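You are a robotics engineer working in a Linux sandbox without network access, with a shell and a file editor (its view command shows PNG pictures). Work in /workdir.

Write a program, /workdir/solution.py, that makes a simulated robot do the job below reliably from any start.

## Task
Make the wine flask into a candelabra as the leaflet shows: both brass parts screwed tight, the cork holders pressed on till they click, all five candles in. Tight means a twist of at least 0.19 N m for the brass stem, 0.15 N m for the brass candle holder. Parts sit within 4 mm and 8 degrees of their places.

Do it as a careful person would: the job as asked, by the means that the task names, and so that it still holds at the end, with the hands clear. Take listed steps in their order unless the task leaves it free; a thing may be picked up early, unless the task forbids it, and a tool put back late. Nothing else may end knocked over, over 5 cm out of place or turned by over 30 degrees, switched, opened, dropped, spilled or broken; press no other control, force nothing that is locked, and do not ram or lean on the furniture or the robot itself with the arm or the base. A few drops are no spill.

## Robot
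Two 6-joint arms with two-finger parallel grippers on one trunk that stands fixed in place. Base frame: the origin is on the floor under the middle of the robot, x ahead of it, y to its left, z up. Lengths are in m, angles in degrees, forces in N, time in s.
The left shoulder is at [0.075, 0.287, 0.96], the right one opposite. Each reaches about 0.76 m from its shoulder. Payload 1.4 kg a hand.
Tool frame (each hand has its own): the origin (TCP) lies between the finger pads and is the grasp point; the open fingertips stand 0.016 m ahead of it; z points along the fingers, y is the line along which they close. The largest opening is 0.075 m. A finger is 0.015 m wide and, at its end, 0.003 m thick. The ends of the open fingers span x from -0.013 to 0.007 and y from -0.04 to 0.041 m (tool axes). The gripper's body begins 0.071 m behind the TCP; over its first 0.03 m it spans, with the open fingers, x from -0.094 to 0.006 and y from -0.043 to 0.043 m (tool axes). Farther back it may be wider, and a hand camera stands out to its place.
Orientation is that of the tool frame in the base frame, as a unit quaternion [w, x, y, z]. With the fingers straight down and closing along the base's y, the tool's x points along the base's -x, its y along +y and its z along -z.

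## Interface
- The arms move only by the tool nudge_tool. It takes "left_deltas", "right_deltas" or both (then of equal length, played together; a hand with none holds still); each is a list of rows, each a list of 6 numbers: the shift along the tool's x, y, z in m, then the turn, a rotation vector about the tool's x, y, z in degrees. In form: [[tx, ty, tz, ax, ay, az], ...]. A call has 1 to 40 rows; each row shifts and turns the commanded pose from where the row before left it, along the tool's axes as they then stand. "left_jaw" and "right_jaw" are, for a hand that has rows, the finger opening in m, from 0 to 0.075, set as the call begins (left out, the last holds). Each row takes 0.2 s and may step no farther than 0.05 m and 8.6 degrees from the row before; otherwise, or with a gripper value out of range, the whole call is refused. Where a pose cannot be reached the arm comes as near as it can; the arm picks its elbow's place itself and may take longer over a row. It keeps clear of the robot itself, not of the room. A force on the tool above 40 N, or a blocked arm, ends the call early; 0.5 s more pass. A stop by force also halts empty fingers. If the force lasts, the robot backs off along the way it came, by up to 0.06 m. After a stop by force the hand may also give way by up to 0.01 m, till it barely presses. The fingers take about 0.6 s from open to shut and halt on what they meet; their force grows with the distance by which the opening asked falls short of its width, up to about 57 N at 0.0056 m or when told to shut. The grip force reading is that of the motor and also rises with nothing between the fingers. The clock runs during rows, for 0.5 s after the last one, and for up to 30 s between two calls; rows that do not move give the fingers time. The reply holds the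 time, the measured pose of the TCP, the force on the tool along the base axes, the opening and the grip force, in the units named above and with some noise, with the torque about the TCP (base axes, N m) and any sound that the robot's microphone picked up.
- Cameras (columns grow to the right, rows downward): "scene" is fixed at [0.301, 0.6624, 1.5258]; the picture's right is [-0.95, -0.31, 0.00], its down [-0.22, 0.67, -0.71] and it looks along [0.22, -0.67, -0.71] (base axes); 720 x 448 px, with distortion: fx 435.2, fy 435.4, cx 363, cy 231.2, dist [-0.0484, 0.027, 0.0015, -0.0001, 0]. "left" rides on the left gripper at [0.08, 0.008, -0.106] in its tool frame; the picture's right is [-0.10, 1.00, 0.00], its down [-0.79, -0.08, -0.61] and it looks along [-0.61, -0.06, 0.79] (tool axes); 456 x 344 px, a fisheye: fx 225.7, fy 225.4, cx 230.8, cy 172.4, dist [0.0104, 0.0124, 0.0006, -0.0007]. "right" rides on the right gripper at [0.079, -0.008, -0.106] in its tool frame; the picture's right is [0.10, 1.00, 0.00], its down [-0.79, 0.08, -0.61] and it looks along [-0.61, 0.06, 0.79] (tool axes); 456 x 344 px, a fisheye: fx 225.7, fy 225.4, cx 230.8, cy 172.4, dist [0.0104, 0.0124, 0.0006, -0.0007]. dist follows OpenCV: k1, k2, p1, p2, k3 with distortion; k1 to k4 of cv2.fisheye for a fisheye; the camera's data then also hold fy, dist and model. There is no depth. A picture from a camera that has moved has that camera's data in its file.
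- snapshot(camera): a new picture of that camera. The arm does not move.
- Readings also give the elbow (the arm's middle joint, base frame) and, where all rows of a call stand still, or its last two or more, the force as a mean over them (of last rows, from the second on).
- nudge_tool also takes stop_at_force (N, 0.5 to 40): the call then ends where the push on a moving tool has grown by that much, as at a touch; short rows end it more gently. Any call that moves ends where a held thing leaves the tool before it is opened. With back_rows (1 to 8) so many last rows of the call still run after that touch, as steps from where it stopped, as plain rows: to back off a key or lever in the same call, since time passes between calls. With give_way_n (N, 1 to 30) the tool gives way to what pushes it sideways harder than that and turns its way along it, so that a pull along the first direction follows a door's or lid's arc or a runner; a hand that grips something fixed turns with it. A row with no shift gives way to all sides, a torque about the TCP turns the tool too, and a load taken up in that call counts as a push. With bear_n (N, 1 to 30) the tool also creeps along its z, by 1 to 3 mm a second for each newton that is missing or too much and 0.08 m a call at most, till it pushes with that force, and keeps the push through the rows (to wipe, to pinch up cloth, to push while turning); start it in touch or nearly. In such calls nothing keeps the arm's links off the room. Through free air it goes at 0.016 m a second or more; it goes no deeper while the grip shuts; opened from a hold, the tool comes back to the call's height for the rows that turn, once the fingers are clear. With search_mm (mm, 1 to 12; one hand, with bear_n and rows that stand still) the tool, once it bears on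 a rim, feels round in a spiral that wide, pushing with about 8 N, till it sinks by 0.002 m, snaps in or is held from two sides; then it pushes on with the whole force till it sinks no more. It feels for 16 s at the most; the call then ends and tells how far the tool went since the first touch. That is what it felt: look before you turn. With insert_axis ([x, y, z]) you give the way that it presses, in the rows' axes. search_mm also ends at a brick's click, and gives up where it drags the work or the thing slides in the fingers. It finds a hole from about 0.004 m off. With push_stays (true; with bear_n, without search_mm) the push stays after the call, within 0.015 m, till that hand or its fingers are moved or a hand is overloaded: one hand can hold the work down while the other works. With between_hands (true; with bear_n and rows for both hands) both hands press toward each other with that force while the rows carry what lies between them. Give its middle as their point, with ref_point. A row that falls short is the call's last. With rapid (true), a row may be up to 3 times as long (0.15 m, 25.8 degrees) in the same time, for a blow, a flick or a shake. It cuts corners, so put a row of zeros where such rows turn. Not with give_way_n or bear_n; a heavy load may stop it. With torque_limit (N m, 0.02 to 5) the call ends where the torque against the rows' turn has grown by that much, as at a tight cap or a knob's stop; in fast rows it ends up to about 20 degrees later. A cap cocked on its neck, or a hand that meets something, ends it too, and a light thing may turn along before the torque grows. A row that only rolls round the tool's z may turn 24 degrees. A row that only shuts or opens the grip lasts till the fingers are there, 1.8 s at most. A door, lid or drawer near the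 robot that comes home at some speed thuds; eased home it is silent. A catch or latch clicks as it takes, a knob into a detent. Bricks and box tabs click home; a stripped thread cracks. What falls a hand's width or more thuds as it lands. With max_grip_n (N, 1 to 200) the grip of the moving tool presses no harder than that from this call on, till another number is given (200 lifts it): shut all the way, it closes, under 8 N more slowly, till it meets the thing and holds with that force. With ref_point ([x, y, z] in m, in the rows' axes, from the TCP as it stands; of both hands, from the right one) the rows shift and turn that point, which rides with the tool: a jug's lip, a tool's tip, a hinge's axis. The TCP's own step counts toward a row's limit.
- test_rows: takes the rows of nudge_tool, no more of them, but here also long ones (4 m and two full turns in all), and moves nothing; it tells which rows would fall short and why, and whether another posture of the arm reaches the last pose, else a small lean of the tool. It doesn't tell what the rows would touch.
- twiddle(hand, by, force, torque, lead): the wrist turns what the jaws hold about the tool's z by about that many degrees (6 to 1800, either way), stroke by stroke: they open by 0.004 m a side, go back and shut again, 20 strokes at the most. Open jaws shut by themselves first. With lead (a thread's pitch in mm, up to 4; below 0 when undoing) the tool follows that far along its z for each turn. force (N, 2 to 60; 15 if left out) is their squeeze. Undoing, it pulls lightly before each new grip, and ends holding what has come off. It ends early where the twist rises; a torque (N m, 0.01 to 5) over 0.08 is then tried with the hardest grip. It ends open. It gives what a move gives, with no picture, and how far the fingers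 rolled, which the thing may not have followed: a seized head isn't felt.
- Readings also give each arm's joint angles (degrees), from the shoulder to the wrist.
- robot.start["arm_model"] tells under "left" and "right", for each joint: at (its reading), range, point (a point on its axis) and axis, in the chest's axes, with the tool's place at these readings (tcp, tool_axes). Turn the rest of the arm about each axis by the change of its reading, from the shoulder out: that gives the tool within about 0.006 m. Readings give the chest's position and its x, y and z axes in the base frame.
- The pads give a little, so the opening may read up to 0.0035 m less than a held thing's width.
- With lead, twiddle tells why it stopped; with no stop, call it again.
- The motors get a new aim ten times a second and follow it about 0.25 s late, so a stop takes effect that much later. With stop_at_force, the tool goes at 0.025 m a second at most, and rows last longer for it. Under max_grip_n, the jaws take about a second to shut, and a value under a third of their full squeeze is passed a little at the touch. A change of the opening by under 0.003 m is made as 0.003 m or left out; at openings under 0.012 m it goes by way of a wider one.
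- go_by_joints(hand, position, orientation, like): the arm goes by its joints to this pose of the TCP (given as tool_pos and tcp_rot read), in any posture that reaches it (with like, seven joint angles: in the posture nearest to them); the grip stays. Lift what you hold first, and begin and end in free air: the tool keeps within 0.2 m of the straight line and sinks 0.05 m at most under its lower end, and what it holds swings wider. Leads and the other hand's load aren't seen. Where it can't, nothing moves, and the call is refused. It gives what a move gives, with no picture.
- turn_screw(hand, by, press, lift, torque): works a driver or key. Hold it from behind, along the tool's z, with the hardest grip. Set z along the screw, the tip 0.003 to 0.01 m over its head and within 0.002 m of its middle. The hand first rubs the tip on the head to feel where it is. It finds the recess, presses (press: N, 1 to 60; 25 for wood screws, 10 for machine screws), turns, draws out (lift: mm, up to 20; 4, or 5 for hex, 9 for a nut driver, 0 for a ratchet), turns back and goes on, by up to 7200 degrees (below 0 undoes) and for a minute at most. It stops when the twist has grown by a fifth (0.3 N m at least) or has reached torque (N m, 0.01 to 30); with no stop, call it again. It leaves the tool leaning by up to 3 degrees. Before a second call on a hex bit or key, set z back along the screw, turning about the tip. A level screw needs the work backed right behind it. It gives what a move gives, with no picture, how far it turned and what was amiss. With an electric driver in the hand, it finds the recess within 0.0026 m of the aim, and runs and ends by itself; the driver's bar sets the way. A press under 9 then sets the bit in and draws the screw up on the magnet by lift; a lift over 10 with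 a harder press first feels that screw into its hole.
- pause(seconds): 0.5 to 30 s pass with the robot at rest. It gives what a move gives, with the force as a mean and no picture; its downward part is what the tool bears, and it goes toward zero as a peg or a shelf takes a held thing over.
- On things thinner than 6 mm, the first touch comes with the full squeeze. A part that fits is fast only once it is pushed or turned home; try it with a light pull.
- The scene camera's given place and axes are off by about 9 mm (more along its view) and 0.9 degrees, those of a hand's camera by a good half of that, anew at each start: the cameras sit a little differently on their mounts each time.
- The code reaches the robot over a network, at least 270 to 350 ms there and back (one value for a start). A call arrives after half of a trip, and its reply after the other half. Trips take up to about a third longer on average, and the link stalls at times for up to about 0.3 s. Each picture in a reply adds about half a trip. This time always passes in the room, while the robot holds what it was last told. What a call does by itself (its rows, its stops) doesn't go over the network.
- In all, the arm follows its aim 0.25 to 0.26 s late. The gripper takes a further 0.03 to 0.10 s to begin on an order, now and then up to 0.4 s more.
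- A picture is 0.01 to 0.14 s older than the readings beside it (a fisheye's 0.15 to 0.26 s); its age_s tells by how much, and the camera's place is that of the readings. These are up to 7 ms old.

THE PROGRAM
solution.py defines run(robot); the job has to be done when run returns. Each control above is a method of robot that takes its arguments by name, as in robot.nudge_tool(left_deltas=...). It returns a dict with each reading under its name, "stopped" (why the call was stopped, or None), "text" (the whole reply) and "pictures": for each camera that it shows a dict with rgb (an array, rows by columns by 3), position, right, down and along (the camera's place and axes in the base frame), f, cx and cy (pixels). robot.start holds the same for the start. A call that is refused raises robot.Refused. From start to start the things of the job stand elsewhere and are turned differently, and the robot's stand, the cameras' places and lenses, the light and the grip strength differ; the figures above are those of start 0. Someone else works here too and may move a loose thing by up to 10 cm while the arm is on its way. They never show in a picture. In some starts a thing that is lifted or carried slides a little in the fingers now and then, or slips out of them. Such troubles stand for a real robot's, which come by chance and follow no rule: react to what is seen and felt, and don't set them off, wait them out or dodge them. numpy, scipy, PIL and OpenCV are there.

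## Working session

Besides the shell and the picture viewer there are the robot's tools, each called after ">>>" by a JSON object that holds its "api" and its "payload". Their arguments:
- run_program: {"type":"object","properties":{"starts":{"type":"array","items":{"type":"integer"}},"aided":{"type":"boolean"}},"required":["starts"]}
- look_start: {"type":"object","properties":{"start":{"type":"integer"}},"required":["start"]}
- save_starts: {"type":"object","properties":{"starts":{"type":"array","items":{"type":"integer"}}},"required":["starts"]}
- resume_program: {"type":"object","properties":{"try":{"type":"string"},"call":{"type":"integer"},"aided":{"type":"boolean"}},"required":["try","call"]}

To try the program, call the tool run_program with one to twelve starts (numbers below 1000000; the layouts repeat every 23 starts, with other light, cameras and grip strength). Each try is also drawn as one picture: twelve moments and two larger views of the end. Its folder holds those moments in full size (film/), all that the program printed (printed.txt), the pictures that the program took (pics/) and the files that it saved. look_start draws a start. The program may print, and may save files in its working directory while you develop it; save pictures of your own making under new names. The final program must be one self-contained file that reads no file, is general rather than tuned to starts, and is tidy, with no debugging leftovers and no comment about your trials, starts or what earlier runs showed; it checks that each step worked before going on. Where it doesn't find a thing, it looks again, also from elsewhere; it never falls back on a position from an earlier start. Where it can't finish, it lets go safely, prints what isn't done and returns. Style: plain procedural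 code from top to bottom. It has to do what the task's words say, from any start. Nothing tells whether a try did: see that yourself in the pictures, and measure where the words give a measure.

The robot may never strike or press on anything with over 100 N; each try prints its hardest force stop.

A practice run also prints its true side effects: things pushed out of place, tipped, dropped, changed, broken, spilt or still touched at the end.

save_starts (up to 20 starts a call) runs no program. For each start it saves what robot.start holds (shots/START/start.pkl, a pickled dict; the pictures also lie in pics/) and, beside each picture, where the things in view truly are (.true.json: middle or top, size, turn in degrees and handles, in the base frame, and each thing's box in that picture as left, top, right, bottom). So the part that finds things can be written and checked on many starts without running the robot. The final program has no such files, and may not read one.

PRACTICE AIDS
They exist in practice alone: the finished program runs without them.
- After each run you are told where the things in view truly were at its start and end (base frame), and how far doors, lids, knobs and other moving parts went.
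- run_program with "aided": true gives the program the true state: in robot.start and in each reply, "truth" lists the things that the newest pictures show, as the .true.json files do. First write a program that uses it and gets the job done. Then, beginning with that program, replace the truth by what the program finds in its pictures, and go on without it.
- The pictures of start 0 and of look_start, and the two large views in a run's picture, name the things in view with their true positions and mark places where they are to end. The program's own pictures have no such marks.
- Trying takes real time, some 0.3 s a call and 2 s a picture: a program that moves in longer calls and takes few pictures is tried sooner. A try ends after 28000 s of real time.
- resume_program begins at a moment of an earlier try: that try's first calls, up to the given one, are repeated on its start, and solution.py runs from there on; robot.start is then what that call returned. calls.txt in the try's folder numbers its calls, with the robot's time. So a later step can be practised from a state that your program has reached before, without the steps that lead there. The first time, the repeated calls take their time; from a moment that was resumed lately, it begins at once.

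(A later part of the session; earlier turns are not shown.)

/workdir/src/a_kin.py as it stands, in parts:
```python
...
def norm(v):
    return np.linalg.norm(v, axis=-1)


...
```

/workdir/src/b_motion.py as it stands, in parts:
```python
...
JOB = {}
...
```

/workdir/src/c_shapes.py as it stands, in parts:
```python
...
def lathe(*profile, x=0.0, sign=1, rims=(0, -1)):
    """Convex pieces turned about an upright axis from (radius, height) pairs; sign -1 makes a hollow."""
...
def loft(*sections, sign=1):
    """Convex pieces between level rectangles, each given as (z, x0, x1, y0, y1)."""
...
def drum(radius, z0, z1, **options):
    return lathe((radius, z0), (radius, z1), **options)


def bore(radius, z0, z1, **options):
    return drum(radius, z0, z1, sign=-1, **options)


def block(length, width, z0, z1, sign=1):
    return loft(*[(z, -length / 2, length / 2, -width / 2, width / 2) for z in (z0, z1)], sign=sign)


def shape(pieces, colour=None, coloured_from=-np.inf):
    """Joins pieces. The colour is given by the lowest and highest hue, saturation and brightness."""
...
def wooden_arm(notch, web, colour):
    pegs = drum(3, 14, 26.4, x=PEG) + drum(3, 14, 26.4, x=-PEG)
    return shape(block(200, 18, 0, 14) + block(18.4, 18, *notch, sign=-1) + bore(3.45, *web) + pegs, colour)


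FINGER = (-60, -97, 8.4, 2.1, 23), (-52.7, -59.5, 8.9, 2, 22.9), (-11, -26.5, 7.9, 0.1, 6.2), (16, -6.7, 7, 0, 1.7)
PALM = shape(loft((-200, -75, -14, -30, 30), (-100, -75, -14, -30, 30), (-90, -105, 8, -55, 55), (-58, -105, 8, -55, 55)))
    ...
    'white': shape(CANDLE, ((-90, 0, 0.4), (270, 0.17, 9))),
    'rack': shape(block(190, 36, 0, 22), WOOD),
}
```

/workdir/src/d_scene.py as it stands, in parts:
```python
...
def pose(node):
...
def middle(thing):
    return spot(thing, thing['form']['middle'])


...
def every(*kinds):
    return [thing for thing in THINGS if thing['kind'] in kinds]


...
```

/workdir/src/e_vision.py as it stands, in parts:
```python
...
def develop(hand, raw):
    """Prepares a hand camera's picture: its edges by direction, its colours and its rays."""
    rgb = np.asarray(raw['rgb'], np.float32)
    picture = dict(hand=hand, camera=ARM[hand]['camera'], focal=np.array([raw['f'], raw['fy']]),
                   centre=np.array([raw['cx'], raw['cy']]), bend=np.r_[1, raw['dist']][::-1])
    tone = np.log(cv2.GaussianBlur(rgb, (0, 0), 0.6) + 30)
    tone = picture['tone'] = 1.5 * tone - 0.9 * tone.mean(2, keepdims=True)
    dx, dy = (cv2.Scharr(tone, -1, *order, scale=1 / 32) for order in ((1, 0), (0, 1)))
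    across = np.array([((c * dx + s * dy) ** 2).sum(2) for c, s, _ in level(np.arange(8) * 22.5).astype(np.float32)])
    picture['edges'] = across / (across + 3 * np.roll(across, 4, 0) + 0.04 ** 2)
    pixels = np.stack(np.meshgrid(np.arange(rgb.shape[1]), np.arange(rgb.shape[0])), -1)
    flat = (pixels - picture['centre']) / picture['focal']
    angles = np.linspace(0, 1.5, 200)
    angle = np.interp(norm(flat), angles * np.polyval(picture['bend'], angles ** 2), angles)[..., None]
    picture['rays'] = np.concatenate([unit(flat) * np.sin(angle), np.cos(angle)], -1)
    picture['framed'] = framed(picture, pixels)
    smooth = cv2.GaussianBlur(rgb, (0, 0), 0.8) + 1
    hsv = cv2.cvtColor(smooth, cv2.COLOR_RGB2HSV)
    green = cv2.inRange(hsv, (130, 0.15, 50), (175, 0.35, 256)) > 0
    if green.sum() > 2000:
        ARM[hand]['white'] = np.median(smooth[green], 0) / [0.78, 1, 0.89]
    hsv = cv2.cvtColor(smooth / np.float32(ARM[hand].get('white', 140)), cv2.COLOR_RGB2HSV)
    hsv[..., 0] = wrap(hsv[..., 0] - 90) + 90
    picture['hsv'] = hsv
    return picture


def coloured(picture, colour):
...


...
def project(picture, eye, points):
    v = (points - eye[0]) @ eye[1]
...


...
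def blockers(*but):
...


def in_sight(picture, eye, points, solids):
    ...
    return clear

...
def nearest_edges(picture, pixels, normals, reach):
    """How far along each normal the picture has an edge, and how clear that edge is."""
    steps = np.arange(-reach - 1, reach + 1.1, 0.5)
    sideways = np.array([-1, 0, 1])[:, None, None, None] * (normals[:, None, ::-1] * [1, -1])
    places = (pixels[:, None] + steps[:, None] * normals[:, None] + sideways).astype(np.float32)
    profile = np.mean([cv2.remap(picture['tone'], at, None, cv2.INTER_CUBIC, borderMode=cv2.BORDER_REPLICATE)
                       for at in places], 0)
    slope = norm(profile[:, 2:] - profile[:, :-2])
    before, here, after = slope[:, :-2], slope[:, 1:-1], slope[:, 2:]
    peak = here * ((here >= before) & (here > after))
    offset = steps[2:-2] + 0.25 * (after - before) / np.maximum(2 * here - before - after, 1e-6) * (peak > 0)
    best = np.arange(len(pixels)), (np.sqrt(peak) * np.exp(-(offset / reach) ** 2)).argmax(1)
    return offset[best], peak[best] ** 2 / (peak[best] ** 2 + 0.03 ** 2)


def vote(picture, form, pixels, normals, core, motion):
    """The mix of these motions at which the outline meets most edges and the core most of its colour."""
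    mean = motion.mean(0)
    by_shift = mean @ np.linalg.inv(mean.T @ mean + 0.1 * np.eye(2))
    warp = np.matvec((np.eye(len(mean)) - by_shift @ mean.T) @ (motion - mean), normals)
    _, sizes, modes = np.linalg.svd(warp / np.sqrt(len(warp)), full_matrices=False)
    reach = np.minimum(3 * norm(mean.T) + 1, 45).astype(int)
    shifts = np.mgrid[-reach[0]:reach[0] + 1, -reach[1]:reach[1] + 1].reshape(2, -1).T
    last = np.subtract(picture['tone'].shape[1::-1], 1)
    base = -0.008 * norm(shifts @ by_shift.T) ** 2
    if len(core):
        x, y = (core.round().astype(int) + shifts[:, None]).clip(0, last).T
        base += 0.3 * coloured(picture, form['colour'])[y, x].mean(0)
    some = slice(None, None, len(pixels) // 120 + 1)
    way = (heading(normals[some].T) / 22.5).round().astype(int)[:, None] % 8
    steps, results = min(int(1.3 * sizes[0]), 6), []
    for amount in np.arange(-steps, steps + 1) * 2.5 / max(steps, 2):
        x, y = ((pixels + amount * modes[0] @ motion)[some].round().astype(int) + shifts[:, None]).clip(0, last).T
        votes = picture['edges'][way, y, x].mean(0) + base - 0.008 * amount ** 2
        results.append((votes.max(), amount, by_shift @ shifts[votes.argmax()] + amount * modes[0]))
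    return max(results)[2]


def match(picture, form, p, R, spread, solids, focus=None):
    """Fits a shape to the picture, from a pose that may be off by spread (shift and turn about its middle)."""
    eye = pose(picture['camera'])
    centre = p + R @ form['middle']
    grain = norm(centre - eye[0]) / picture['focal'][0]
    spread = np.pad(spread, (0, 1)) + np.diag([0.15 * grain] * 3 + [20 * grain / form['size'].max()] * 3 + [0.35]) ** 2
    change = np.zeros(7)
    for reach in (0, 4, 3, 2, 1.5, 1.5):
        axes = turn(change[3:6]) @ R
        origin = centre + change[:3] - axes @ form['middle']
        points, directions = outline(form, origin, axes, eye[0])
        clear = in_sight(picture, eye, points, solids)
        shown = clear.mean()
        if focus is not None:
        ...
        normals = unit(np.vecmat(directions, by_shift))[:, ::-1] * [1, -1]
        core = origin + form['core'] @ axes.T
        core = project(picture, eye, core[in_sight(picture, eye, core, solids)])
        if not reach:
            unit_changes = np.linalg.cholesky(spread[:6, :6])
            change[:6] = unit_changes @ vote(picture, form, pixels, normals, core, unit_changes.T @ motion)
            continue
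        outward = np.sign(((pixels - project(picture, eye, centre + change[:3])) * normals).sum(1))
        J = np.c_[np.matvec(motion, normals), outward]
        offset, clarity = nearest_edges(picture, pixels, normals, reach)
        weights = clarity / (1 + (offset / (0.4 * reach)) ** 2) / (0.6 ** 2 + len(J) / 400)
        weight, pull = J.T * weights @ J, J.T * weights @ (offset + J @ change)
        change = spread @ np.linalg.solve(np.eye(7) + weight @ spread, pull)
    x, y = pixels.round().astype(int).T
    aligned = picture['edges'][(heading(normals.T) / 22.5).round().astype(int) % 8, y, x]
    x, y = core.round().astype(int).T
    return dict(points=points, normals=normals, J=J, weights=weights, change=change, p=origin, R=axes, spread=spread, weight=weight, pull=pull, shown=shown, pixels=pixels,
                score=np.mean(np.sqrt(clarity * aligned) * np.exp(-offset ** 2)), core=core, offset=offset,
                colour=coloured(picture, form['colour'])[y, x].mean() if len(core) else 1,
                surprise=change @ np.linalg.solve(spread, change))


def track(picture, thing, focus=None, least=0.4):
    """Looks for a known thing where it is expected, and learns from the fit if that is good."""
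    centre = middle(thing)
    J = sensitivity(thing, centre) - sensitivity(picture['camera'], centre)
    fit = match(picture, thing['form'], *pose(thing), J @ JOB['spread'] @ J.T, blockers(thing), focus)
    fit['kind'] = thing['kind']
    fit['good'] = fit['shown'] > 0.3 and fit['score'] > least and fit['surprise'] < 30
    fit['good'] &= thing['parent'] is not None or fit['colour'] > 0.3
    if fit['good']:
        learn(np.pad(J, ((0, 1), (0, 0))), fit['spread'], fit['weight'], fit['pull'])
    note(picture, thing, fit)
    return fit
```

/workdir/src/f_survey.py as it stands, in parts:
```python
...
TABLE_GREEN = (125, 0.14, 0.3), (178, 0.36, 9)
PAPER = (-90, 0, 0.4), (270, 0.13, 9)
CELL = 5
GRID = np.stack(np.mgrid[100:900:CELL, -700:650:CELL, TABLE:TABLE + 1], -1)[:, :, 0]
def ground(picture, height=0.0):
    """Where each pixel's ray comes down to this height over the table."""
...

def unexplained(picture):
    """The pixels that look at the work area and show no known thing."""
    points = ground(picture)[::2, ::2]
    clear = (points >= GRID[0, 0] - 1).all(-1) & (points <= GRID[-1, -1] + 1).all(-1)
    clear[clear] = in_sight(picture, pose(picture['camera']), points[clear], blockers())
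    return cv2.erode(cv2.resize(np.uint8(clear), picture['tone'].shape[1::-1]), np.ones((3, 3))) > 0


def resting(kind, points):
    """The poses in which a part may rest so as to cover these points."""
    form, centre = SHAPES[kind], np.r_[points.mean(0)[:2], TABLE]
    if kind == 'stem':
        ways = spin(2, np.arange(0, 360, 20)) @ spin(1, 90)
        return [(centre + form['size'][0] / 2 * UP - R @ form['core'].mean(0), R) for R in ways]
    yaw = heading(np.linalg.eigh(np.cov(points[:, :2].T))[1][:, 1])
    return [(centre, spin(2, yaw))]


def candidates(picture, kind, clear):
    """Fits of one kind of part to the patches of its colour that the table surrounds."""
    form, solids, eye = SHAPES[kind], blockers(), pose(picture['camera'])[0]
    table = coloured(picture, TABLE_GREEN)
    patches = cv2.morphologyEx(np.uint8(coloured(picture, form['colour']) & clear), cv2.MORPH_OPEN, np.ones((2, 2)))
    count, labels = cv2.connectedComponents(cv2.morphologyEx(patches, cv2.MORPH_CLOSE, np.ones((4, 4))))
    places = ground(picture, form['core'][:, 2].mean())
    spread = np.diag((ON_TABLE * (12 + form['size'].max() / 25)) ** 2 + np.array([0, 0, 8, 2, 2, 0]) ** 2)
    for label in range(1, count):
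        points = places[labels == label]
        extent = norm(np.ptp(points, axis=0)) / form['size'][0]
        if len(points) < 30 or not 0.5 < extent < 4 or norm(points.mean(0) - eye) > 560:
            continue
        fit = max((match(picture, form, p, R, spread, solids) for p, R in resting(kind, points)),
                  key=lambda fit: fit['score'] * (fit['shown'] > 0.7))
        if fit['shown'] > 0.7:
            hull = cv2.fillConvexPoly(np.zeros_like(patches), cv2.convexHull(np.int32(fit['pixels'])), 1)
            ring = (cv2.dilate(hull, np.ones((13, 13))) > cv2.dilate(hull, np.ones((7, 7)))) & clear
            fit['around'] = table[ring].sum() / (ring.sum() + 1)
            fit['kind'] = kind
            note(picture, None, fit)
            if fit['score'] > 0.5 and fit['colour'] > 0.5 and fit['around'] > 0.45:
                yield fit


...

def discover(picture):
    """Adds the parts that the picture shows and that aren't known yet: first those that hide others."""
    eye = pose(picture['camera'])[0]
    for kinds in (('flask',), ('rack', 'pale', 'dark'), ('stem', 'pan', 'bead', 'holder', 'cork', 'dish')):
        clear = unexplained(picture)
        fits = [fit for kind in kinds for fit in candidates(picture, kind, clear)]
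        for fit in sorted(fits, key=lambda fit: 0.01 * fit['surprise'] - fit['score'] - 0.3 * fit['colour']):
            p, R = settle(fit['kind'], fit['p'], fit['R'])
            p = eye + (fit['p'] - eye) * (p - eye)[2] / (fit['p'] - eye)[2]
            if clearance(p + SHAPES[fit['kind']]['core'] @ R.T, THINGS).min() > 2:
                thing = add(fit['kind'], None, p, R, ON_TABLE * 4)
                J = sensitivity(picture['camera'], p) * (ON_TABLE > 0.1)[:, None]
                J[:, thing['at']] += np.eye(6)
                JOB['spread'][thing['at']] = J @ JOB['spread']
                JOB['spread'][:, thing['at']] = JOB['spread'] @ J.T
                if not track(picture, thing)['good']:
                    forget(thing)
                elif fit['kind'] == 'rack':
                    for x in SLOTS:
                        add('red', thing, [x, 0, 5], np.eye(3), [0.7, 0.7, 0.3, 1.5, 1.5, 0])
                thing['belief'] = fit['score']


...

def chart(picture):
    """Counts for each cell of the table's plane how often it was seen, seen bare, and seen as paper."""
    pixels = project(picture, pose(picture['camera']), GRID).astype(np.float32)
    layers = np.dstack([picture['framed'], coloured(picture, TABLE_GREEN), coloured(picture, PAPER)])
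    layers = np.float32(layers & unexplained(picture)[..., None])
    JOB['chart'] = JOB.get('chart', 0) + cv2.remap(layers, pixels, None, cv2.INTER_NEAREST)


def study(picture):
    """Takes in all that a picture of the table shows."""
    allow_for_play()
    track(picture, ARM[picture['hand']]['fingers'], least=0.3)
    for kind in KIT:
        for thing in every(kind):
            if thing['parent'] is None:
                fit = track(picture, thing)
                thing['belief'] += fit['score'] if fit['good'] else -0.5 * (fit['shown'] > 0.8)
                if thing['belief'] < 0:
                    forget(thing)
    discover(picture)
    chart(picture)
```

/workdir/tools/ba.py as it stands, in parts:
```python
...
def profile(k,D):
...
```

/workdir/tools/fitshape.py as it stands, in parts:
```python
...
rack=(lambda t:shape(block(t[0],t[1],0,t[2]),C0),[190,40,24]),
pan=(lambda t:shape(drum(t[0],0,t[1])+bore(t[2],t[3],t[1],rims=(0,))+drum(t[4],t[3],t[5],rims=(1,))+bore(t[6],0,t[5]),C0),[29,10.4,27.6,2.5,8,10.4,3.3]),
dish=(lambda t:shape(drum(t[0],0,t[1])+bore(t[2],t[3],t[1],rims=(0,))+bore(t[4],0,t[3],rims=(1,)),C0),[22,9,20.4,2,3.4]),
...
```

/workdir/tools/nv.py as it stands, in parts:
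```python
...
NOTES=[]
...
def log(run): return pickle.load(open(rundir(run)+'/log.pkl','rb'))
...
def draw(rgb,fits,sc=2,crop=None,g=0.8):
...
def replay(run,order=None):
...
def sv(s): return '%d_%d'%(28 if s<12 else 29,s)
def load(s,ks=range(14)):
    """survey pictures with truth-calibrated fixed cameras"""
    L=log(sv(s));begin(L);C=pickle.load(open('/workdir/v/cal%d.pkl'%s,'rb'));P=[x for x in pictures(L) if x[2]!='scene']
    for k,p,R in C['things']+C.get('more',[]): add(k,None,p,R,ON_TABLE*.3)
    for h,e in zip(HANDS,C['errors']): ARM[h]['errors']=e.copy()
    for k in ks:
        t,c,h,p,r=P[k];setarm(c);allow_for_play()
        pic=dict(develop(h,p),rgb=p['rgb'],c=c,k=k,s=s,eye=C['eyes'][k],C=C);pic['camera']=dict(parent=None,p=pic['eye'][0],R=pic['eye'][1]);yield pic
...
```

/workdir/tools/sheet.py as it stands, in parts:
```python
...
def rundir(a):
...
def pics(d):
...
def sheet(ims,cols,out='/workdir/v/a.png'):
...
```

View /workdir/v/a.png

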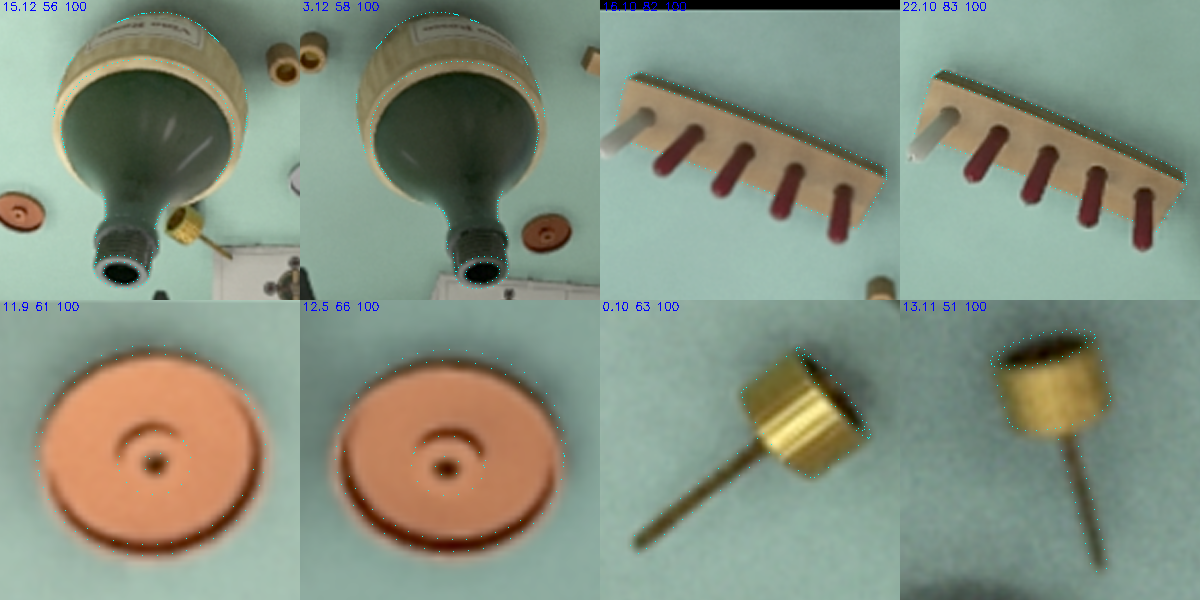

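```bash
cd /workdir && python3 - <<'E'
s=open('src/e_vision.py').read()
s=s.replace("""    tone = np.log(cv2.GaussianBlur(rgb, (0, 0), 0.6) + 30)
    tone = picture['tone'] = 1.5 * tone - 0.9 * tone.mean(2, keepdims=True)
    dx, dy = (cv2.Scharr(tone, -1, *order, scale=1 / 32) for order in ((1, 0), (0, 1)))
""","""    tone = cv2.GaussianBlur(rgb, (0, 0), 0.6) + 30
    tone = picture['tone'] = 2.5 * tone - 1.5 * tone.mean(2, keepdims=True)
    light = 32 * cv2.blur(tone, (5, 5)).mean(2, keepdims=True)
    dx, dy = (cv2.Scharr(tone, -1, *order) / light for order in ((1, 0), (0, 1)))
""").replace("np.roll(across, 4, 0) + 0.04 ** 2","np.roll(across, 4, 0) + 0.05 ** 2")
s=s.replace("slope = norm(profile[:, 2:] - profile[:, :-2])","slope = norm(profile[:, 2:] - profile[:, :-2]) / profile.mean((1, 2))[:, None]").replace("peak[best] ** 2 + 0.03 ** 2","peak[best] ** 2 + 0.04 ** 2")
s=s.replace("""        J = np.c_[np.matvec(motion, normals), outward]
""","""        J = np.c_[np.matvec(motion, normals), outward]
        pixels = pixels + change[6].clip(-1, 1) * outward[:, None] * normals
""").replace("* 3 + [0.35])","* 3 + [0.25])")
open('src/e_vision.py','w').write(s)
s=open('src/c_shapes.py').read()
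s=s.replace("block(190, 36, 0, 22)","block(186, 44, 0, 20)")
open('src/c_shapes.py','w').write(s)
E
sed -i 's/\[29,10.4,27.6,2.5,8,10.4,3.3\]/[29,7,27.6,2.5,8,10.4,3.3]/' tools/fitshape.py
time ./py tools/fitshape.py flask rack pan dish bead holder cork red stem; ./py tools/fitfinger.py | tail -3
```

```text
flask 53 score 0.781 bias -0.18 [50.0, 53.5, 57.8, 63.0, 64.1, 61.1, 57.9, 100.8, 51.9, 46.7, 35.2, 23.2, 16.1, 13.4, 12.9, 15.6, 12.8, 200.6, 8.4] +- 2.5
rack 34 score 0.850 bias 0.01 [183.8, 44.1, 19.9] +- 0.2
pan 35 score 0.779 bias -0.02 [28.4, 8.1, 25.9, 3.1, 8.6, 10.2, 2.8] +- 0.47
dish 48 score 0.753 bias -0.01 [21.2, 8.1, 18.1, 5.2, 3.1] +- 0.23
bead 46 score 0.844 bias 0.01 [10.4, 12.4, 23.6, 2.8] +- 0.18
holder 34 score 0.863 bias 0.05 [13.2, 27.3, 6.7] +- 0.19
cork 22 score 0.722 bias 0.07 [11.2, 26.6, 6.3] +- 0.29
red 44 score 0.900 bias 0.00 [6.1, 6.0, 74.0, 82.3] +- 0.35
stem 41 score 0.767 bias 0.04 [17.4, 0.8, 22.3, 2.6, 81.9] +- 0.24
4 0.681 0.58
[[-60.0, -97.0, 7.7, 2.2, 23.5], [-53.1, -60.2, 8.9, 2.1, 23.1], [-11.3, -26.8, 7.9, 0.0, 6.3], [16.0, -7.6, 7.0, 0.0, 1.9]]
[-2.1  -0.99 -1.67  0.18  0.21  0.07] [ 4.28 -1.27 -4.55 -0.03  0.26  0.04] [4.61 3.   4.52 0.33 0.3  0.24] [10.57  7.3  12.98  0.65  0.85  0.65]
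real	0m43.544s
user	0m43.085s
sys	0m0.528s
```

```bash
cd /workdir && cp src/e_vision.py v/e.bak && for g in 1.6 2.2; do cp v/e.bak src/e_vision.py; sed -i "s|tone = cv2.GaussianBlur(rgb, (0, 0), 0.6) + 30|tone = cv2.GaussianBlur(130 * (rgb / 130) ** $g, (0, 0), 0.6) + 30|" src/e_vision.py; ./py tools/fitshape.py rack pan dish bead holder cork red stem; done; cp v/e.bak src/e_vision.py
```

```text
rack 34 score 0.850 bias -0.00 [183.8, 44.1, 20.7] +- 0.2
pan 35 score 0.780 bias -0.02 [28.5, 9.0, 25.7, 3.2, 8.7, 10.5, 3.0] +- 0.44
dish 48 score 0.765 bias -0.03 [21.1, 8.4, 18.0, 5.1, 3.1] +- 0.24
bead 46 score 0.855 bias 0.01 [10.5, 12.8, 24.2, 3.0] +- 0.17
holder 34 score 0.849 bias 0.03 [13.3, 27.7, 7.1] +- 0.18
cork 22 score 0.761 bias 0.07 [11.4, 27.1, 6.4] +- 0.28
red 44 score 0.897 bias -0.00 [6.4, 6.4, 74.3, 83.0] +- 0.33
stem 41 score 0.764 bias 0.03 [17.9, 0.6, 22.2, 2.9, 82.1] +- 0.22
rack 34 score 0.845 bias -0.01 [183.8, 44.2, 21.4] +- 0.2
pan 35 score 0.772 bias -0.03 [28.6, 9.8, 25.3, 3.6, 8.7, 10.7, 3.2] +- 0.33
dish 48 score 0.761 bias -0.02 [21.1, 8.7, 17.9, 5.0, 3.3] +- 0.23
bead 46 score 0.852 bias -0.01 [10.7, 13.1, 24.7, 3.2] +- 0.17
holder 35 score 0.822 bias 0.01 [13.3, 27.9, 7.4] +- 0.18
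cork 22 score 0.751 bias 0.04 [11.5, 27.6, 6.8] +- 0.27
red 44 score 0.897 bias 0.00 [6.6, 6.6, 74.6, 83.4] +- 0.33
stem 41 score 0.745 bias 0.03 [18.1, 0.6, 22.2, 3.1, 82.2] +- 0.24
```

```bash
cd /workdir && sed -i "s|tone = cv2.GaussianBlur(rgb, (0, 0), 0.6) + 30|tone = cv2.GaussianBlur(130 * (rgb / 130) ** 1.9, (0, 0), 0.6) + 25|" src/e_vision.py && python3 - <<'E'
import sys;sys.path.insert(0,'tools')
from sheet import *
for r in range(19,28):
    P=pics(rundir(r));print(r,' '.join('%d%s%s'%(k,c[0],t[5:9]) for k,(t,c,p) in enumerate(P) if t[5:]),len(P))
E
```

```text
19 1ldark 2ldark 3ldark 4ldark 5ldark 6ldark 7ldark 8ldark 9lon 11lpale 12lpale 13lpale 14lpale 15lon 17lbead 18lbead 19lbead 20lon 22ldish 23ldish 24ldish 25lon 27
20 0ldish 1ldish 2ldish 3ldish 4ldish 5
21 0ldish 1ldish 3ldish 4ldish 6ldish 7ldish 9ldish 10ldish 12ldish 13ldish 15ldish 16ldish 18ldish 19
22 0lpale 1lpale 2lon 4lbead 5lbead 6lbead 7lon 9ldish 10ldish 11ldish 12lon 14lhold 15lhold 16lhold 17lhold 18lhold 19lhold 20lhold 21lhold 23
23 0lhold 2lhold 3lhold 5lhold 6lhold 8lhold 9lhold 11lhold 12lhold 14lhold 15lhold 17lhold 18lhold 20lhold 21lhold 23lhold 24lhold 26lhold 27lhold 29lhold 30lhold 32lhold 33lhold 35lhold 37
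24 0lhold 2lhold 3lhold 5lhold 6lhold 8lhold 9lhold 11lhold 12lhold 14lhold 16rpale 17ldish 18
25 0rpale 1ldish 2ldish 3ldish 4lon 6ldish 7
26 0rpale 1ldish 2ldish 3ldish 4lon 6ldish 7ldish 8ldish 9lon 11rcork 12
27  32
```

```bash
cd /workdir && python3 - <<'E'
import sys;sys.path.insert(0,'tools')
from sheet import *
ims=[]
for r,k in ((26,2),(26,4),(26,9),(26,5),(27,1),(27,2),(22,6),(22,11),(22,15),(19,3),(19,14),(22,22)):
    im=pics(rundir(r))[k][2]['rgb'][45:225,120:345];im=cv2.resize((255*(im/255)**.8).astype(np.uint8),None,fx=1.7,fy=1.7,interpolation=cv2.INTER_CUBIC);cv2.putText(im,'%d.%d'%(r,k),(2,12),0,.5,(0,0,255));ims.append(im)
sheet(ims,4)
E
```

```text
(no output)
```

View /workdir/v/a.png

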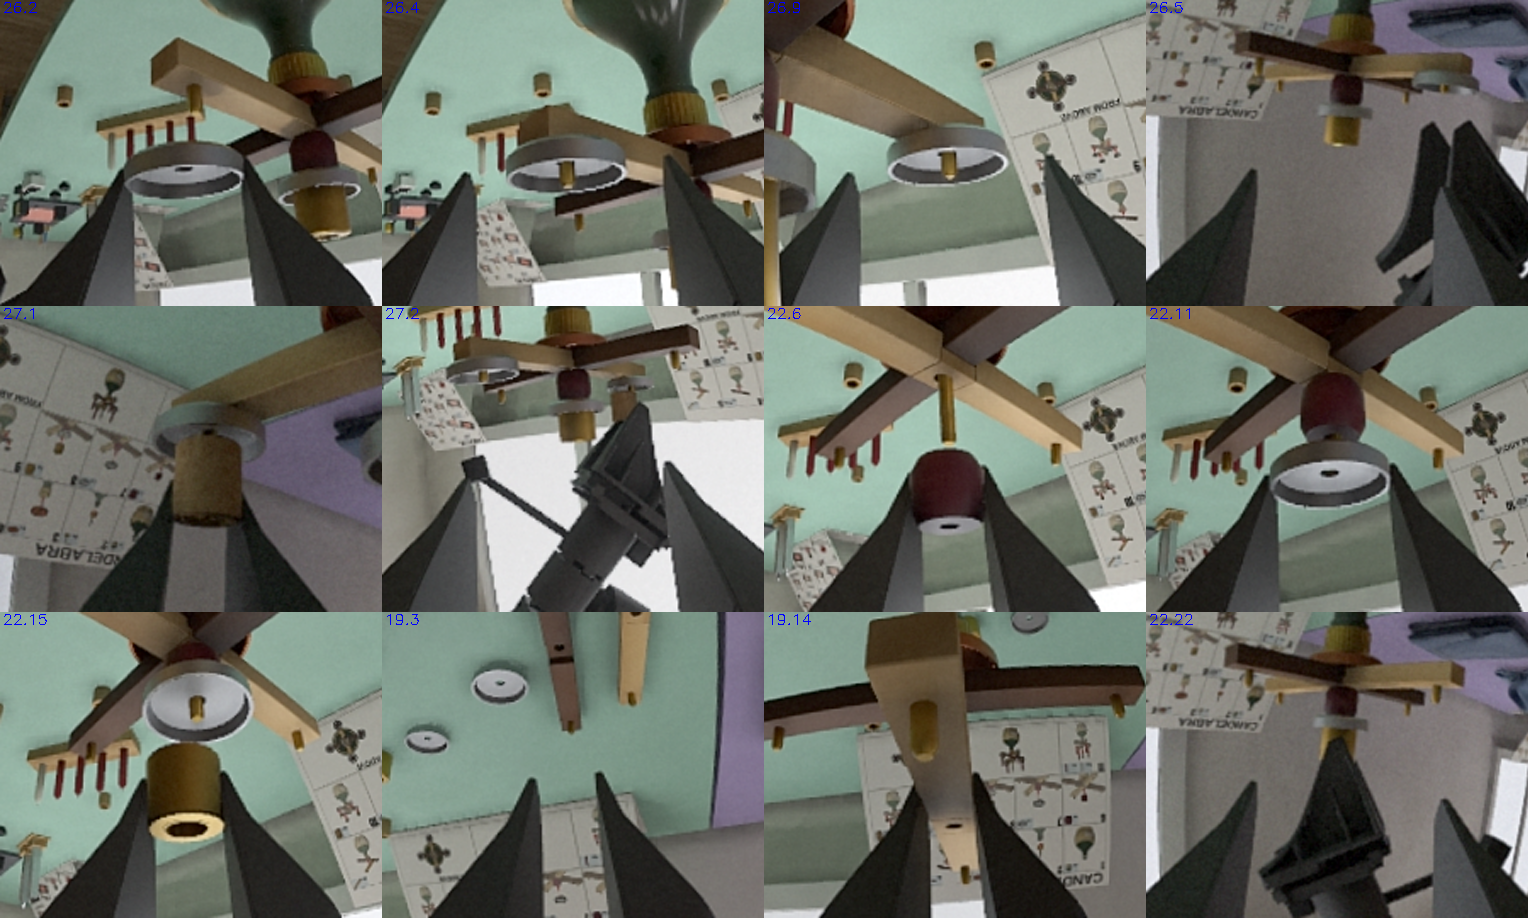

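```bash
cd /workdir && python3 - <<'E'
s=open('src/c_shapes.py').read()
a=s.index("FINGER = ")
s=s[:a]+'''FINGER = (-60, -97, 8, 2.2, 23.6), (-53, -60.3, 8.9, 2.1, 23.2), (-11.3, -26.8, 7.9, 0, 6.4), (16, -7.6, 7, 0, 2)
PALM = shape(loft(*[(z, -75, -14, -30, 30) for z in (-200, -100)], *[(z, -105, 8, -55, 55) for z in (-90, -58)]))
PEG = 86.0
SLOTS = np.arange(-2, 3) * 36.0
BRASS = (33, 0.48, 0.1), (75, 1, 9)
WOOD = (28, 0.3, 0.35), (58, 0.68, 9)
CANDLE = lathe((6.5, 0), (6.5, 75), (1.5, 83.5), rims=(0,))
SHAPES = {
    'flask': shape(lathe((50, 0), (53.5, 12), (58, 28), (63, 46), (64.2, 62), (61.3, 80), (58, 101), rims=(0,))
                   + lathe((52, 101), (47, 110), (35.4, 123), (23.5, 136), (16.4, 151), (13.7, 163), (13.2, 176),
                           rims=(0,))
                   + drum(15.9, 176, 182, rims=()) + drum(13.1, 182, 201, rims=(1,)) + bore(8.6, 182, 201, rims=(1,)),
                   ((75, 0.1, 0.08), (150, 0.6, 0.5)), coloured_from=105),
    'stem': shape(drum(18, 0, 22) + bore(14.5, 0, 16, rims=(0,)) + drum(3, 22, 82, rims=(1,)), BRASS),
    'pan': shape(drum(29, 0, 10) + bore(27.4, 2.5, 10, rims=(0,)) + drum(9, 2.5, 10.4, rims=(1,))
                 + bore(3.3, 0, 10.4), ((5, 0.33, 0.2), (31, 1, 9))),
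    'dark': wooden_arm((7, 14), (0, 7), ((5, 0.18, 0.12), (60, 0.62, 0.7))),
    'pale': wooden_arm((0, 7), (7, 14), WOOD),
    'bead': shape(lathe((10.5, 0), (13, 7), (13, 17), (10.5, 24)) + bore(3.3, 0, 24), ((-35, 0.15, 0.1), (12, 0.7, 1))),
    'dish': shape(drum(22, 0, 9) + bore(20.4, 2, 9, rims=(0,)) + bore(3.4, 0, 2), ((-90, 0, 0.45), (270, 0.11, 9))),
    'holder': shape(drum(13.8, 0, 28) + bore(7.2, 12, 28, rims=(1,)) + bore(3.3, 0, 10, rims=(0,)), BRASS),
    'cork': shape(drum(12, 0, 28) + bore(7.2, 12, 28, rims=(1,)) + bore(3.3, 0, 10, rims=(0,)),
                  ((25, 0.28, 0.15), (64, 0.85, 9))),
    'red': shape(CANDLE, ((-25, 0.4, 0.1), (17, 1, 9))),
    'white': shape(CANDLE, ((-90, 0, 0.4), (110, 0.25, 9))),
    'rack': shape(block(184, 44, 0, 21), WOOD),
}


'''
open('src/c_shapes.py','w').write(s)
E
cat > tools/s1.py <<'E'
from nv import *
for s in eval(sys.argv[1]):
    t0=time.time();L,P=replay(sv(s),[4,3,0,2,5,11,10,7,9,12]);C=pickle.load(open('v/cal%d.pkl'%s,'rb'));T=[(k,p+R@SHAPES[k]['middle']) for k,p,R in C['things']+C['more'] if k not in('red','white')]
    mine=[t for t in THINGS if t['parent'] is None];pairs=[];miss=[]
    for k,p in T:
        c=[t for t in mine if t['kind']==k and norm(middle(t)-p)<35]
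        if c: pairs.append((k,p,middle(c[0])));mine=[t for t in mine if t is not c[0]]
        else: miss.append(k+str(p[:2].round()))
    A=np.array([p[1] for p in pairs]);B=np.array([p[2] for p in pairs]);r=Rotation.align_vectors(A-A.mean(0),B-B.mean(0))[0];e=norm(r.apply(B-B.mean(0))-A+A.mean(0))
    print(s,'%.0fs'%(time.time()-t0),'off',(B-A).mean(0)[:2].round(),'err %.1f max %.1f %s'%(np.median(e),e.max(),pairs[e.argmax()][0]),'MISS',*miss,'corks',len(every('cork')),'EXTRA',*['%s%s%.1f'%(t['kind'],middle(t)[:2].round(),t['belief']) for t in mine if t['kind']!='cork' or len(every('cork'))!=4])
if len(sys.argv)>2: sheet([draw(P[k]['rgb'],[f for p,t,f in NOTES if p is P[k] and f['kind']!='fingers'],2,(0,0,456,240)) for k in eval(sys.argv[2])],2)
E
cat > par <<'E'
#!/bin/bash
(./py $1 "range(0,23,2)" > v/o1 2>&1 & ./py $1 "range(1,23,2)" > v/o2 2>&1; wait); cat v/o1 v/o2
E
chmod +x par; ./par tools/s1.py
```

```text
0 15s off [11. -2.] err 0.4 max 1.2 rack MISS corks 3 EXTRA cork[ 514. -260.]4.9 cork[ 399. -373.]3.3 cork[ 673. -507.]2.2
2 13s off [-0.  5.] err 0.6 max 1.5 flask MISS corks 3 EXTRA cork[390. -91.]4.8 cork[ 418. -385.]4.2 cork[ 494. -429.]3.9
4 7s off [6. 8.] err 0.8 max 2.2 rack MISS corks 4 EXTRA pale[ 181. -100.]1.5 pale[177. 104.]0.7
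6 8s off [-3. -2.] err 0.7 max 2.1 rack MISS corks 4 EXTRA dark[268. -41.]0.1
8 15s off [-4.  2.] err 1.0 max 2.1 rack MISS pale[558. 322.] corks 3 EXTRA pale[500. 344.]5.2 cork[ 604. -192.]3.9 cork[ 348. -289.]2.8 cork[ 694. -115.]1.5
10 9s off [-3.  8.] err 1.2 max 2.6 rack MISS corks 4 EXTRA rack[159. -74.]2.1 rack[155. 116.]1.5 pale[ 180. -637.]0.3
12 10s off [ 4. -1.] err 0.7 max 1.4 cork MISS corks 4 EXTRA pale[227. -43.]2.4 rack[211. 371.]1.9
14 15s off [ 1. 12.] err 7.5 max 26.2 pan MISS dish[416. 225.] corks 4 EXTRA
16 11s off [ 4. -8.] err 0.8 max 2.3 stem MISS corks 4 EXTRA pale[229. 204.]1.1 pale[225. -42.]0.5 stem[ 188. -215.]0.2 rack[ 202. -481.]1.3
18 14s off [-2.  4.] err 0.9 max 3.6 rack MISS pale[529. 209.] corks 4 EXTRA pale[535. 168.]4.5
20 13s off [-11.   3.] err 0.4 max 1.3 rack MISS corks 4 EXTRA rack[ 200. -308.]1.1 rack[ 201. -496.]1.0
22 8s off [-5. -1.] err 0.8 max 2.2 cork MISS corks 4 EXTRA pale[167. -94.]1.3 rack[156. 108.]2.0
1 9s off [-3. -3.] err 1.1 max 3.5 holder MISS corks 4 EXTRA rack[155. -79.]0.4 pale[170. 446.]0.7 rack[158. 103.]0.3
3 10s off [-8. -2.] err 0.5 max 1.5 rack MISS corks 4 EXTRA rack[200.  69.]2.2 rack[ 198. -491.]1.1
5 6s off [ 5. -9.] err 4.9 max 10.3 holder MISS corks 4 EXTRA pale[ 172. -128.]1.7 pale[178.  97.]1.2
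7 8s off [7. 2.] err 1.0 max 1.8 cork MISS corks 4 EXTRA rack[168. -99.]1.4
9 14s off [3. 9.] err 2.2 max 9.2 dark MISS corks 4 EXTRA
11 8s off [ 4. -3.] err 0.6 max 1.4 dish MISS corks 4 EXTRA pale[227. -27.]1.6 dark[ 225. -283.]0.9 pale[ 224. -525.]1.0
13 14s off [-3. -8.] err 1.1 max 2.2 rack MISS corks 4 EXTRA pale[218. -40.]2.6 rack[212. 365.]0.7 rack[ 195. -473.]0.7
15 11s off [ -8. -13.] err 0.7 max 1.6 pan MISS corks 4 EXTRA rack[ 192. -307.]1.2 pale[ 199. -554.]0.5
17 14s off [ -6. -15.] err 2.7 max 4.8 rack MISS corks 4 EXTRA pale[ 192. -523.]0.6
19 11s off [ 0. -5.] err 0.4 max 1.4 dark MISS cork[555. -62.] rack[ 630. -243.] corks 2 EXTRA cork[ 279. -232.]3.4 cork[ 502. -296.]4.9 stem[ 621. -226.]0.9 pale[223.  68.]1.0 rack[ 204. -492.]1.1
21 12s off [ 4. 13.] err 0.9 max 1.9 dish MISS corks 4 EXTRA pale[227.  46.]0.6 pale[ 245. -525.]0.6
```

```bash
cd /workdir && ./py tools/s1.py "[14]" "[0,1,5,6]"
```

```text
14 16s off [ 1. 12.] err 7.5 max 26.2 pan MISS dish[416. 225.] corks 4 EXTRA
```

View /workdir/v/a.png

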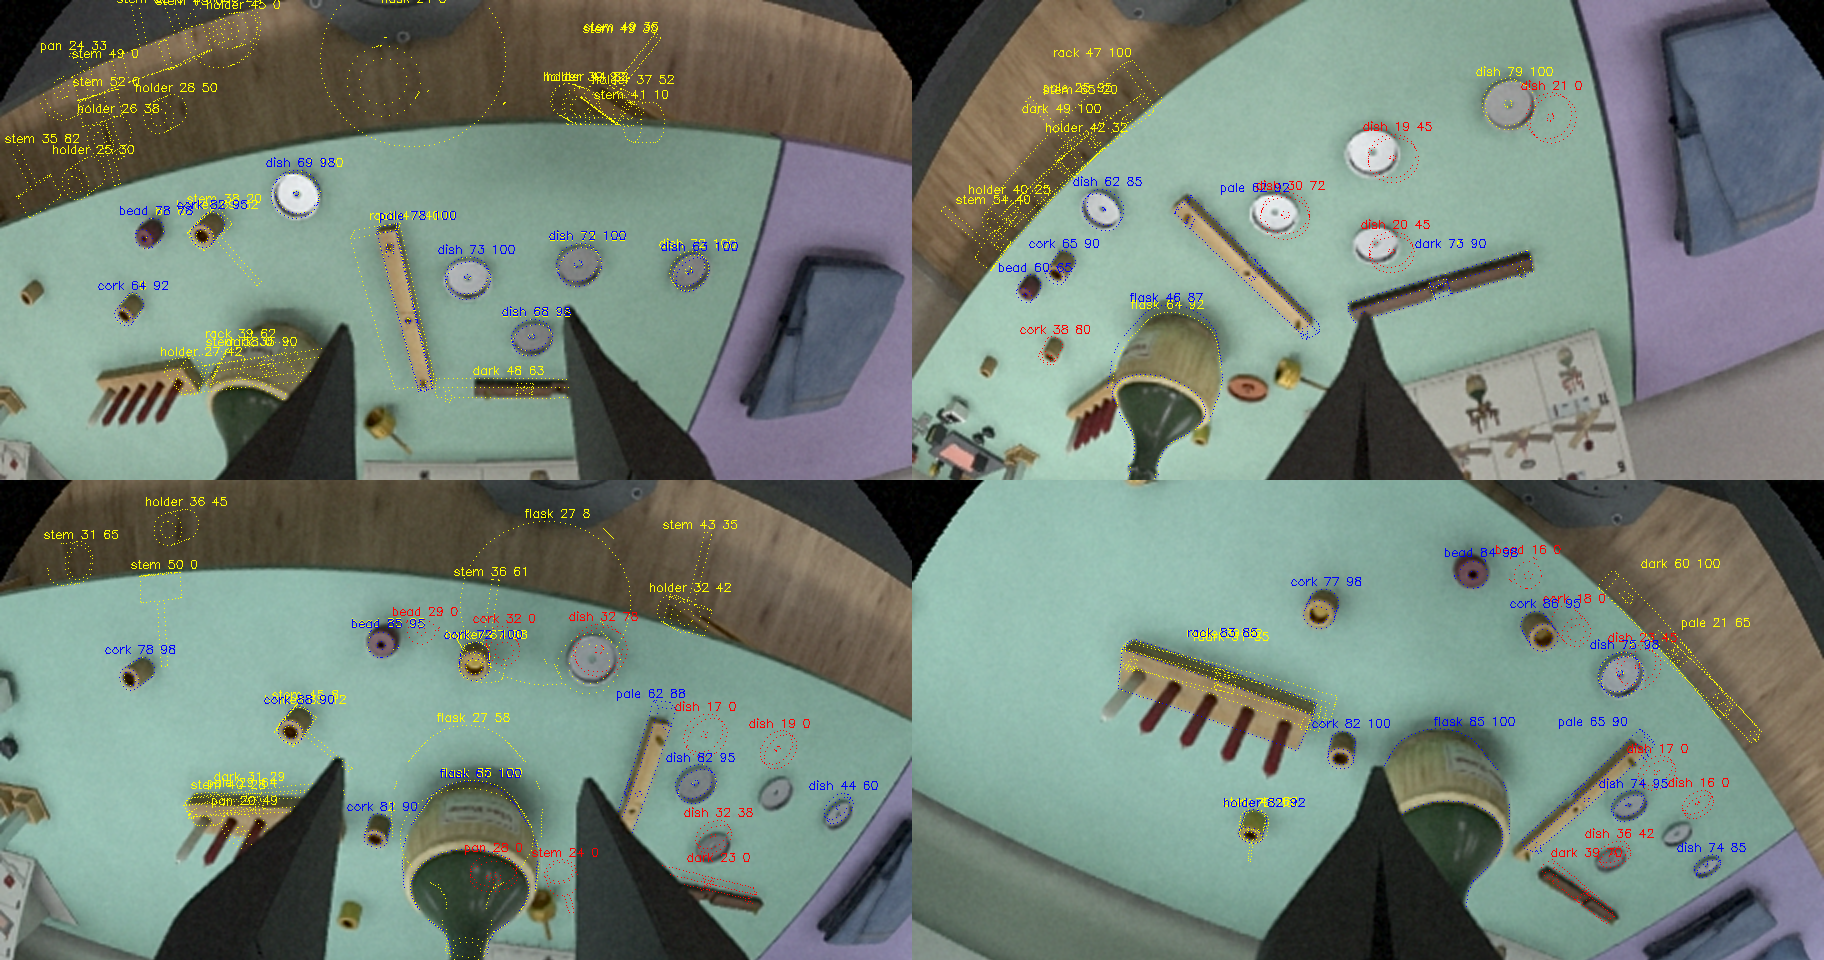

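```bash
cd /workdir && python3 - <<'E'
s=open('src/e_vision.py').read()
s=s.replace('''def vote(''','''def leverage(normals):
    """Weights by which the few points at the ends of a long outline count as much as its sides."""
    weights = (normals @ np.linalg.inv(normals.T @ normals / len(normals) + 0.05 * np.eye(2)) * normals).sum(1)
    return weights / weights.sum()


def vote(''')
s=s.replace("votes = picture['edges'][way, y, x].mean(0) + base","votes = leverage(normals[some]) @ picture['edges'][way, y, x] + base").replace("len(pixels) // 120 + 1","len(pixels) // 200 + 1")
s=s.replace("score=np.mean(np.sqrt(clarity * aligned) * np.exp(-offset ** 2))","score=leverage(normals) @ (np.sqrt(clarity * aligned) * np.exp(-offset ** 2))")
s=s.replace("base += 0.3 * coloured","base += 0.5 * coloured").replace("least=0.4","least=0.5")
open('src/e_vision.py','w').write(s)
s=open('src/f_survey.py').read()
s=s.replace("PAPER = ","TABLE_LILAC = (235, 0.14, 0.3), (285, 0.4, 9)\nPAPER = ")
a=s.index('def unexplained');b=s.index('def resting')
s=s[:a]+'''def bare(picture):
    mask = (coloured(picture, TABLE_GREEN) | coloured(picture, TABLE_LILAC)) & picture['framed']
    return cv2.morphologyEx(np.uint8(mask), cv2.MORPH_OPEN, np.ones((3, 3))) > 0


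def on_grid(layer, points):
    x, y = np.moveaxis(((points - GRID[0, 0])[..., :2] / CELL + 0.5).clip(0, np.subtract(layer.shape, 1)), -1, 0)
    return layer[x.astype(int), y.astype(int)]


def chart(picture):
    """Maps how far each cell of the table's plane lies inside the table, and behind the foot of a leaflet."""
    eye = pose(picture['camera'])
    layers = np.uint8(np.dstack([picture['framed'], bare(picture), coloured(picture, PAPER)]))
    layers = cv2.remap(layers, project(picture, eye, GRID).astype(np.float32), None, cv2.INTER_NEAREST)
    layers *= norm(GRID - eye[0])[..., None] < 700
    JOB['chart'] = JOB.get('chart', 0.0) + cv2.morphologyEx(layers, cv2.MORPH_OPEN, np.ones((5, 5)))
    cells = np.argwhere(JOB['chart'][..., 1])[:, ::-1]
    table = np.zeros_like(layers[..., 0])
    if len(cells):
        cv2.fillConvexPoly(table, cv2.convexHull(np.int32(cells)), 1)
    JOB['inside'] = CELL * cv2.distanceTransform(np.pad(table[1:-1, 1:-1], 1), cv2.DIST_L2, 5)


def unexplained(picture):
    """The pixels that look at the table and show no known thing."""
    points = ground(picture)[::2, ::2]
    clear = on_grid(JOB['inside'], points) > 10
    clear[clear] = in_sight(picture, pose(picture['camera']), points[clear], blockers())
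    return cv2.erode(cv2.resize(np.uint8(clear), picture['tone'].shape[1::-1]), np.ones((3, 3))) > 0


'''+s[b:]
a=s.rindex('def chart');b=s.index('def study');s=s[:a]+s[b:]
s=s.replace("    discover(picture)\n    chart(picture)","    chart(picture)\n    discover(picture)").replace("table = coloured(picture, TABLE_GREEN)","table = bare(picture)")
s=s.replace("ring = (cv2.dilate(hull, np.ones((13, 13))) > cv2.dilate(hull, np.ones((7, 7)))) & clear","ring = cv2.dilate(hull, np.ones((13, 13))) > cv2.dilate(hull, np.ones((7, 7)))")
s=s.replace("fit['score'] > 0.5 and fit['colour'] > 0.5 and fit['around'] > 0.45","fit['score'] > 0.58 and fit['colour'] > 0.5 and fit['around'] > 0.35").replace("least=0.3","least=0.45")
open('src/f_survey.py','w').write(s)
E
sed -i 's/wrap(hsv\[..., 0\] - 90) + 90/wrap(hsv[..., 0] - 120) + 120/' src/e_vision.py; sed -i 's/(-90, 0,/(-60, 0,/g; s/(270, /(300, /g' src/c_shapes.py src/f_survey.py;  ./par tools/s1.py
```

```text
0 5s off [11. -3.] err 0.3 max 1.2 rack MISS corks 3 EXTRA cork[ 514. -260.]4.9 cork[ 399. -373.]3.4 cork[ 673. -507.]2.2
2 7s off [-0.  5.] err 0.6 max 1.5 flask MISS corks 3 EXTRA cork[390. -91.]4.7 cork[ 418. -385.]4.2 cork[ 494. -429.]3.8
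4 7s off [6. 7.] err 0.8 max 2.0 rack MISS corks 4 EXTRA
6 7s off [-3. -2.] err 0.7 max 2.1 rack MISS corks 4 EXTRA
8 6s off [-5. -1.] err 1.0 max 2.2 rack MISS corks 3 EXTRA cork[ 601. -196.]3.8 cork[ 346. -291.]2.8 cork[ 692. -119.]1.5
10 7s off [-4.  8.] err 0.9 max 1.9 rack MISS corks 4 EXTRA
12 7s off [ 5. -0.] err 0.6 max 1.4 cork MISS corks 4 EXTRA
14 11s off [-11.   6.] err 3.7 max 8.6 dish MISS pan[632. -83.] flask[ 515. -101.] corks 4 EXTRA
16 9s off [ 4. -8.] err 0.7 max 2.9 stem MISS corks 4 EXTRA
18 6s off [-1.  3.] err 0.9 max 3.3 rack MISS corks 4 EXTRA
20 6s off [-10.   2.] err 0.4 max 1.4 rack MISS corks 4 EXTRA
22 5s off [-5. -1.] err 0.6 max 1.9 cork MISS corks 4 EXTRA
1 6s off [-3. -4.] err 1.3 max 4.9 holder MISS corks 4 EXTRA
3 6s off [-8. -3.] err 0.6 max 1.4 rack MISS corks 4 EXTRA
5 8s off [ 5. -3.] err 0.9 max 2.4 holder MISS corks 4 EXTRA rack[166. 112.]1.2 rack[ 165. -112.]0.6
7 7s off [7. 3.] err 0.8 max 1.3 stem MISS corks 4 EXTRA
9 8s off [2. 8.] err 0.5 max 2.1 rack MISS corks 4 EXTRA
11 6s off [ 5. -0.] err 0.4 max 1.7 dish MISS corks 4 EXTRA
13 9s off [-1. -6.] err 1.1 max 2.3 cork MISS corks 4 EXTRA
15 8s off [-7. -9.] err 0.6 max 1.3 pan MISS corks 4 EXTRA
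17 9s off [ 7. -5.] err 0.6 max 1.5 holder MISS corks 4 EXTRA rack[224. 507.]0.6
19 6s off [-0. -5.] err 0.5 max 2.0 rack MISS cork[555. -62.] corks 2 EXTRA cork[ 278. -232.]3.4 cork[ 501. -296.]4.8
21 7s off [7. 5.] err 0.8 max 2.0 holder MISS corks 4 EXTRA
```

```bash
cd /workdir && cat > tools/s5.py <<'E'
from nv import *
ims=[]
for s,ks in eval(sys.argv[1]):
    L,P=replay(sv(s),[4,3,0,2,5,11,10,7,9,12])
    ims+=[draw(P[k]['rgb'],[f for p,t,f in NOTES if p is P[k] and f['kind']!='fingers' and (t is not None or f['score']>.5)],1.5,(0,0,456,240)) for k in ks]
sheet(ims,2)
E
./py tools/s5.py "[(14,(1,5)),(0,(6,9)),(2,(5,9)),(19,(4,9))]"
```

```text
(no output)
```

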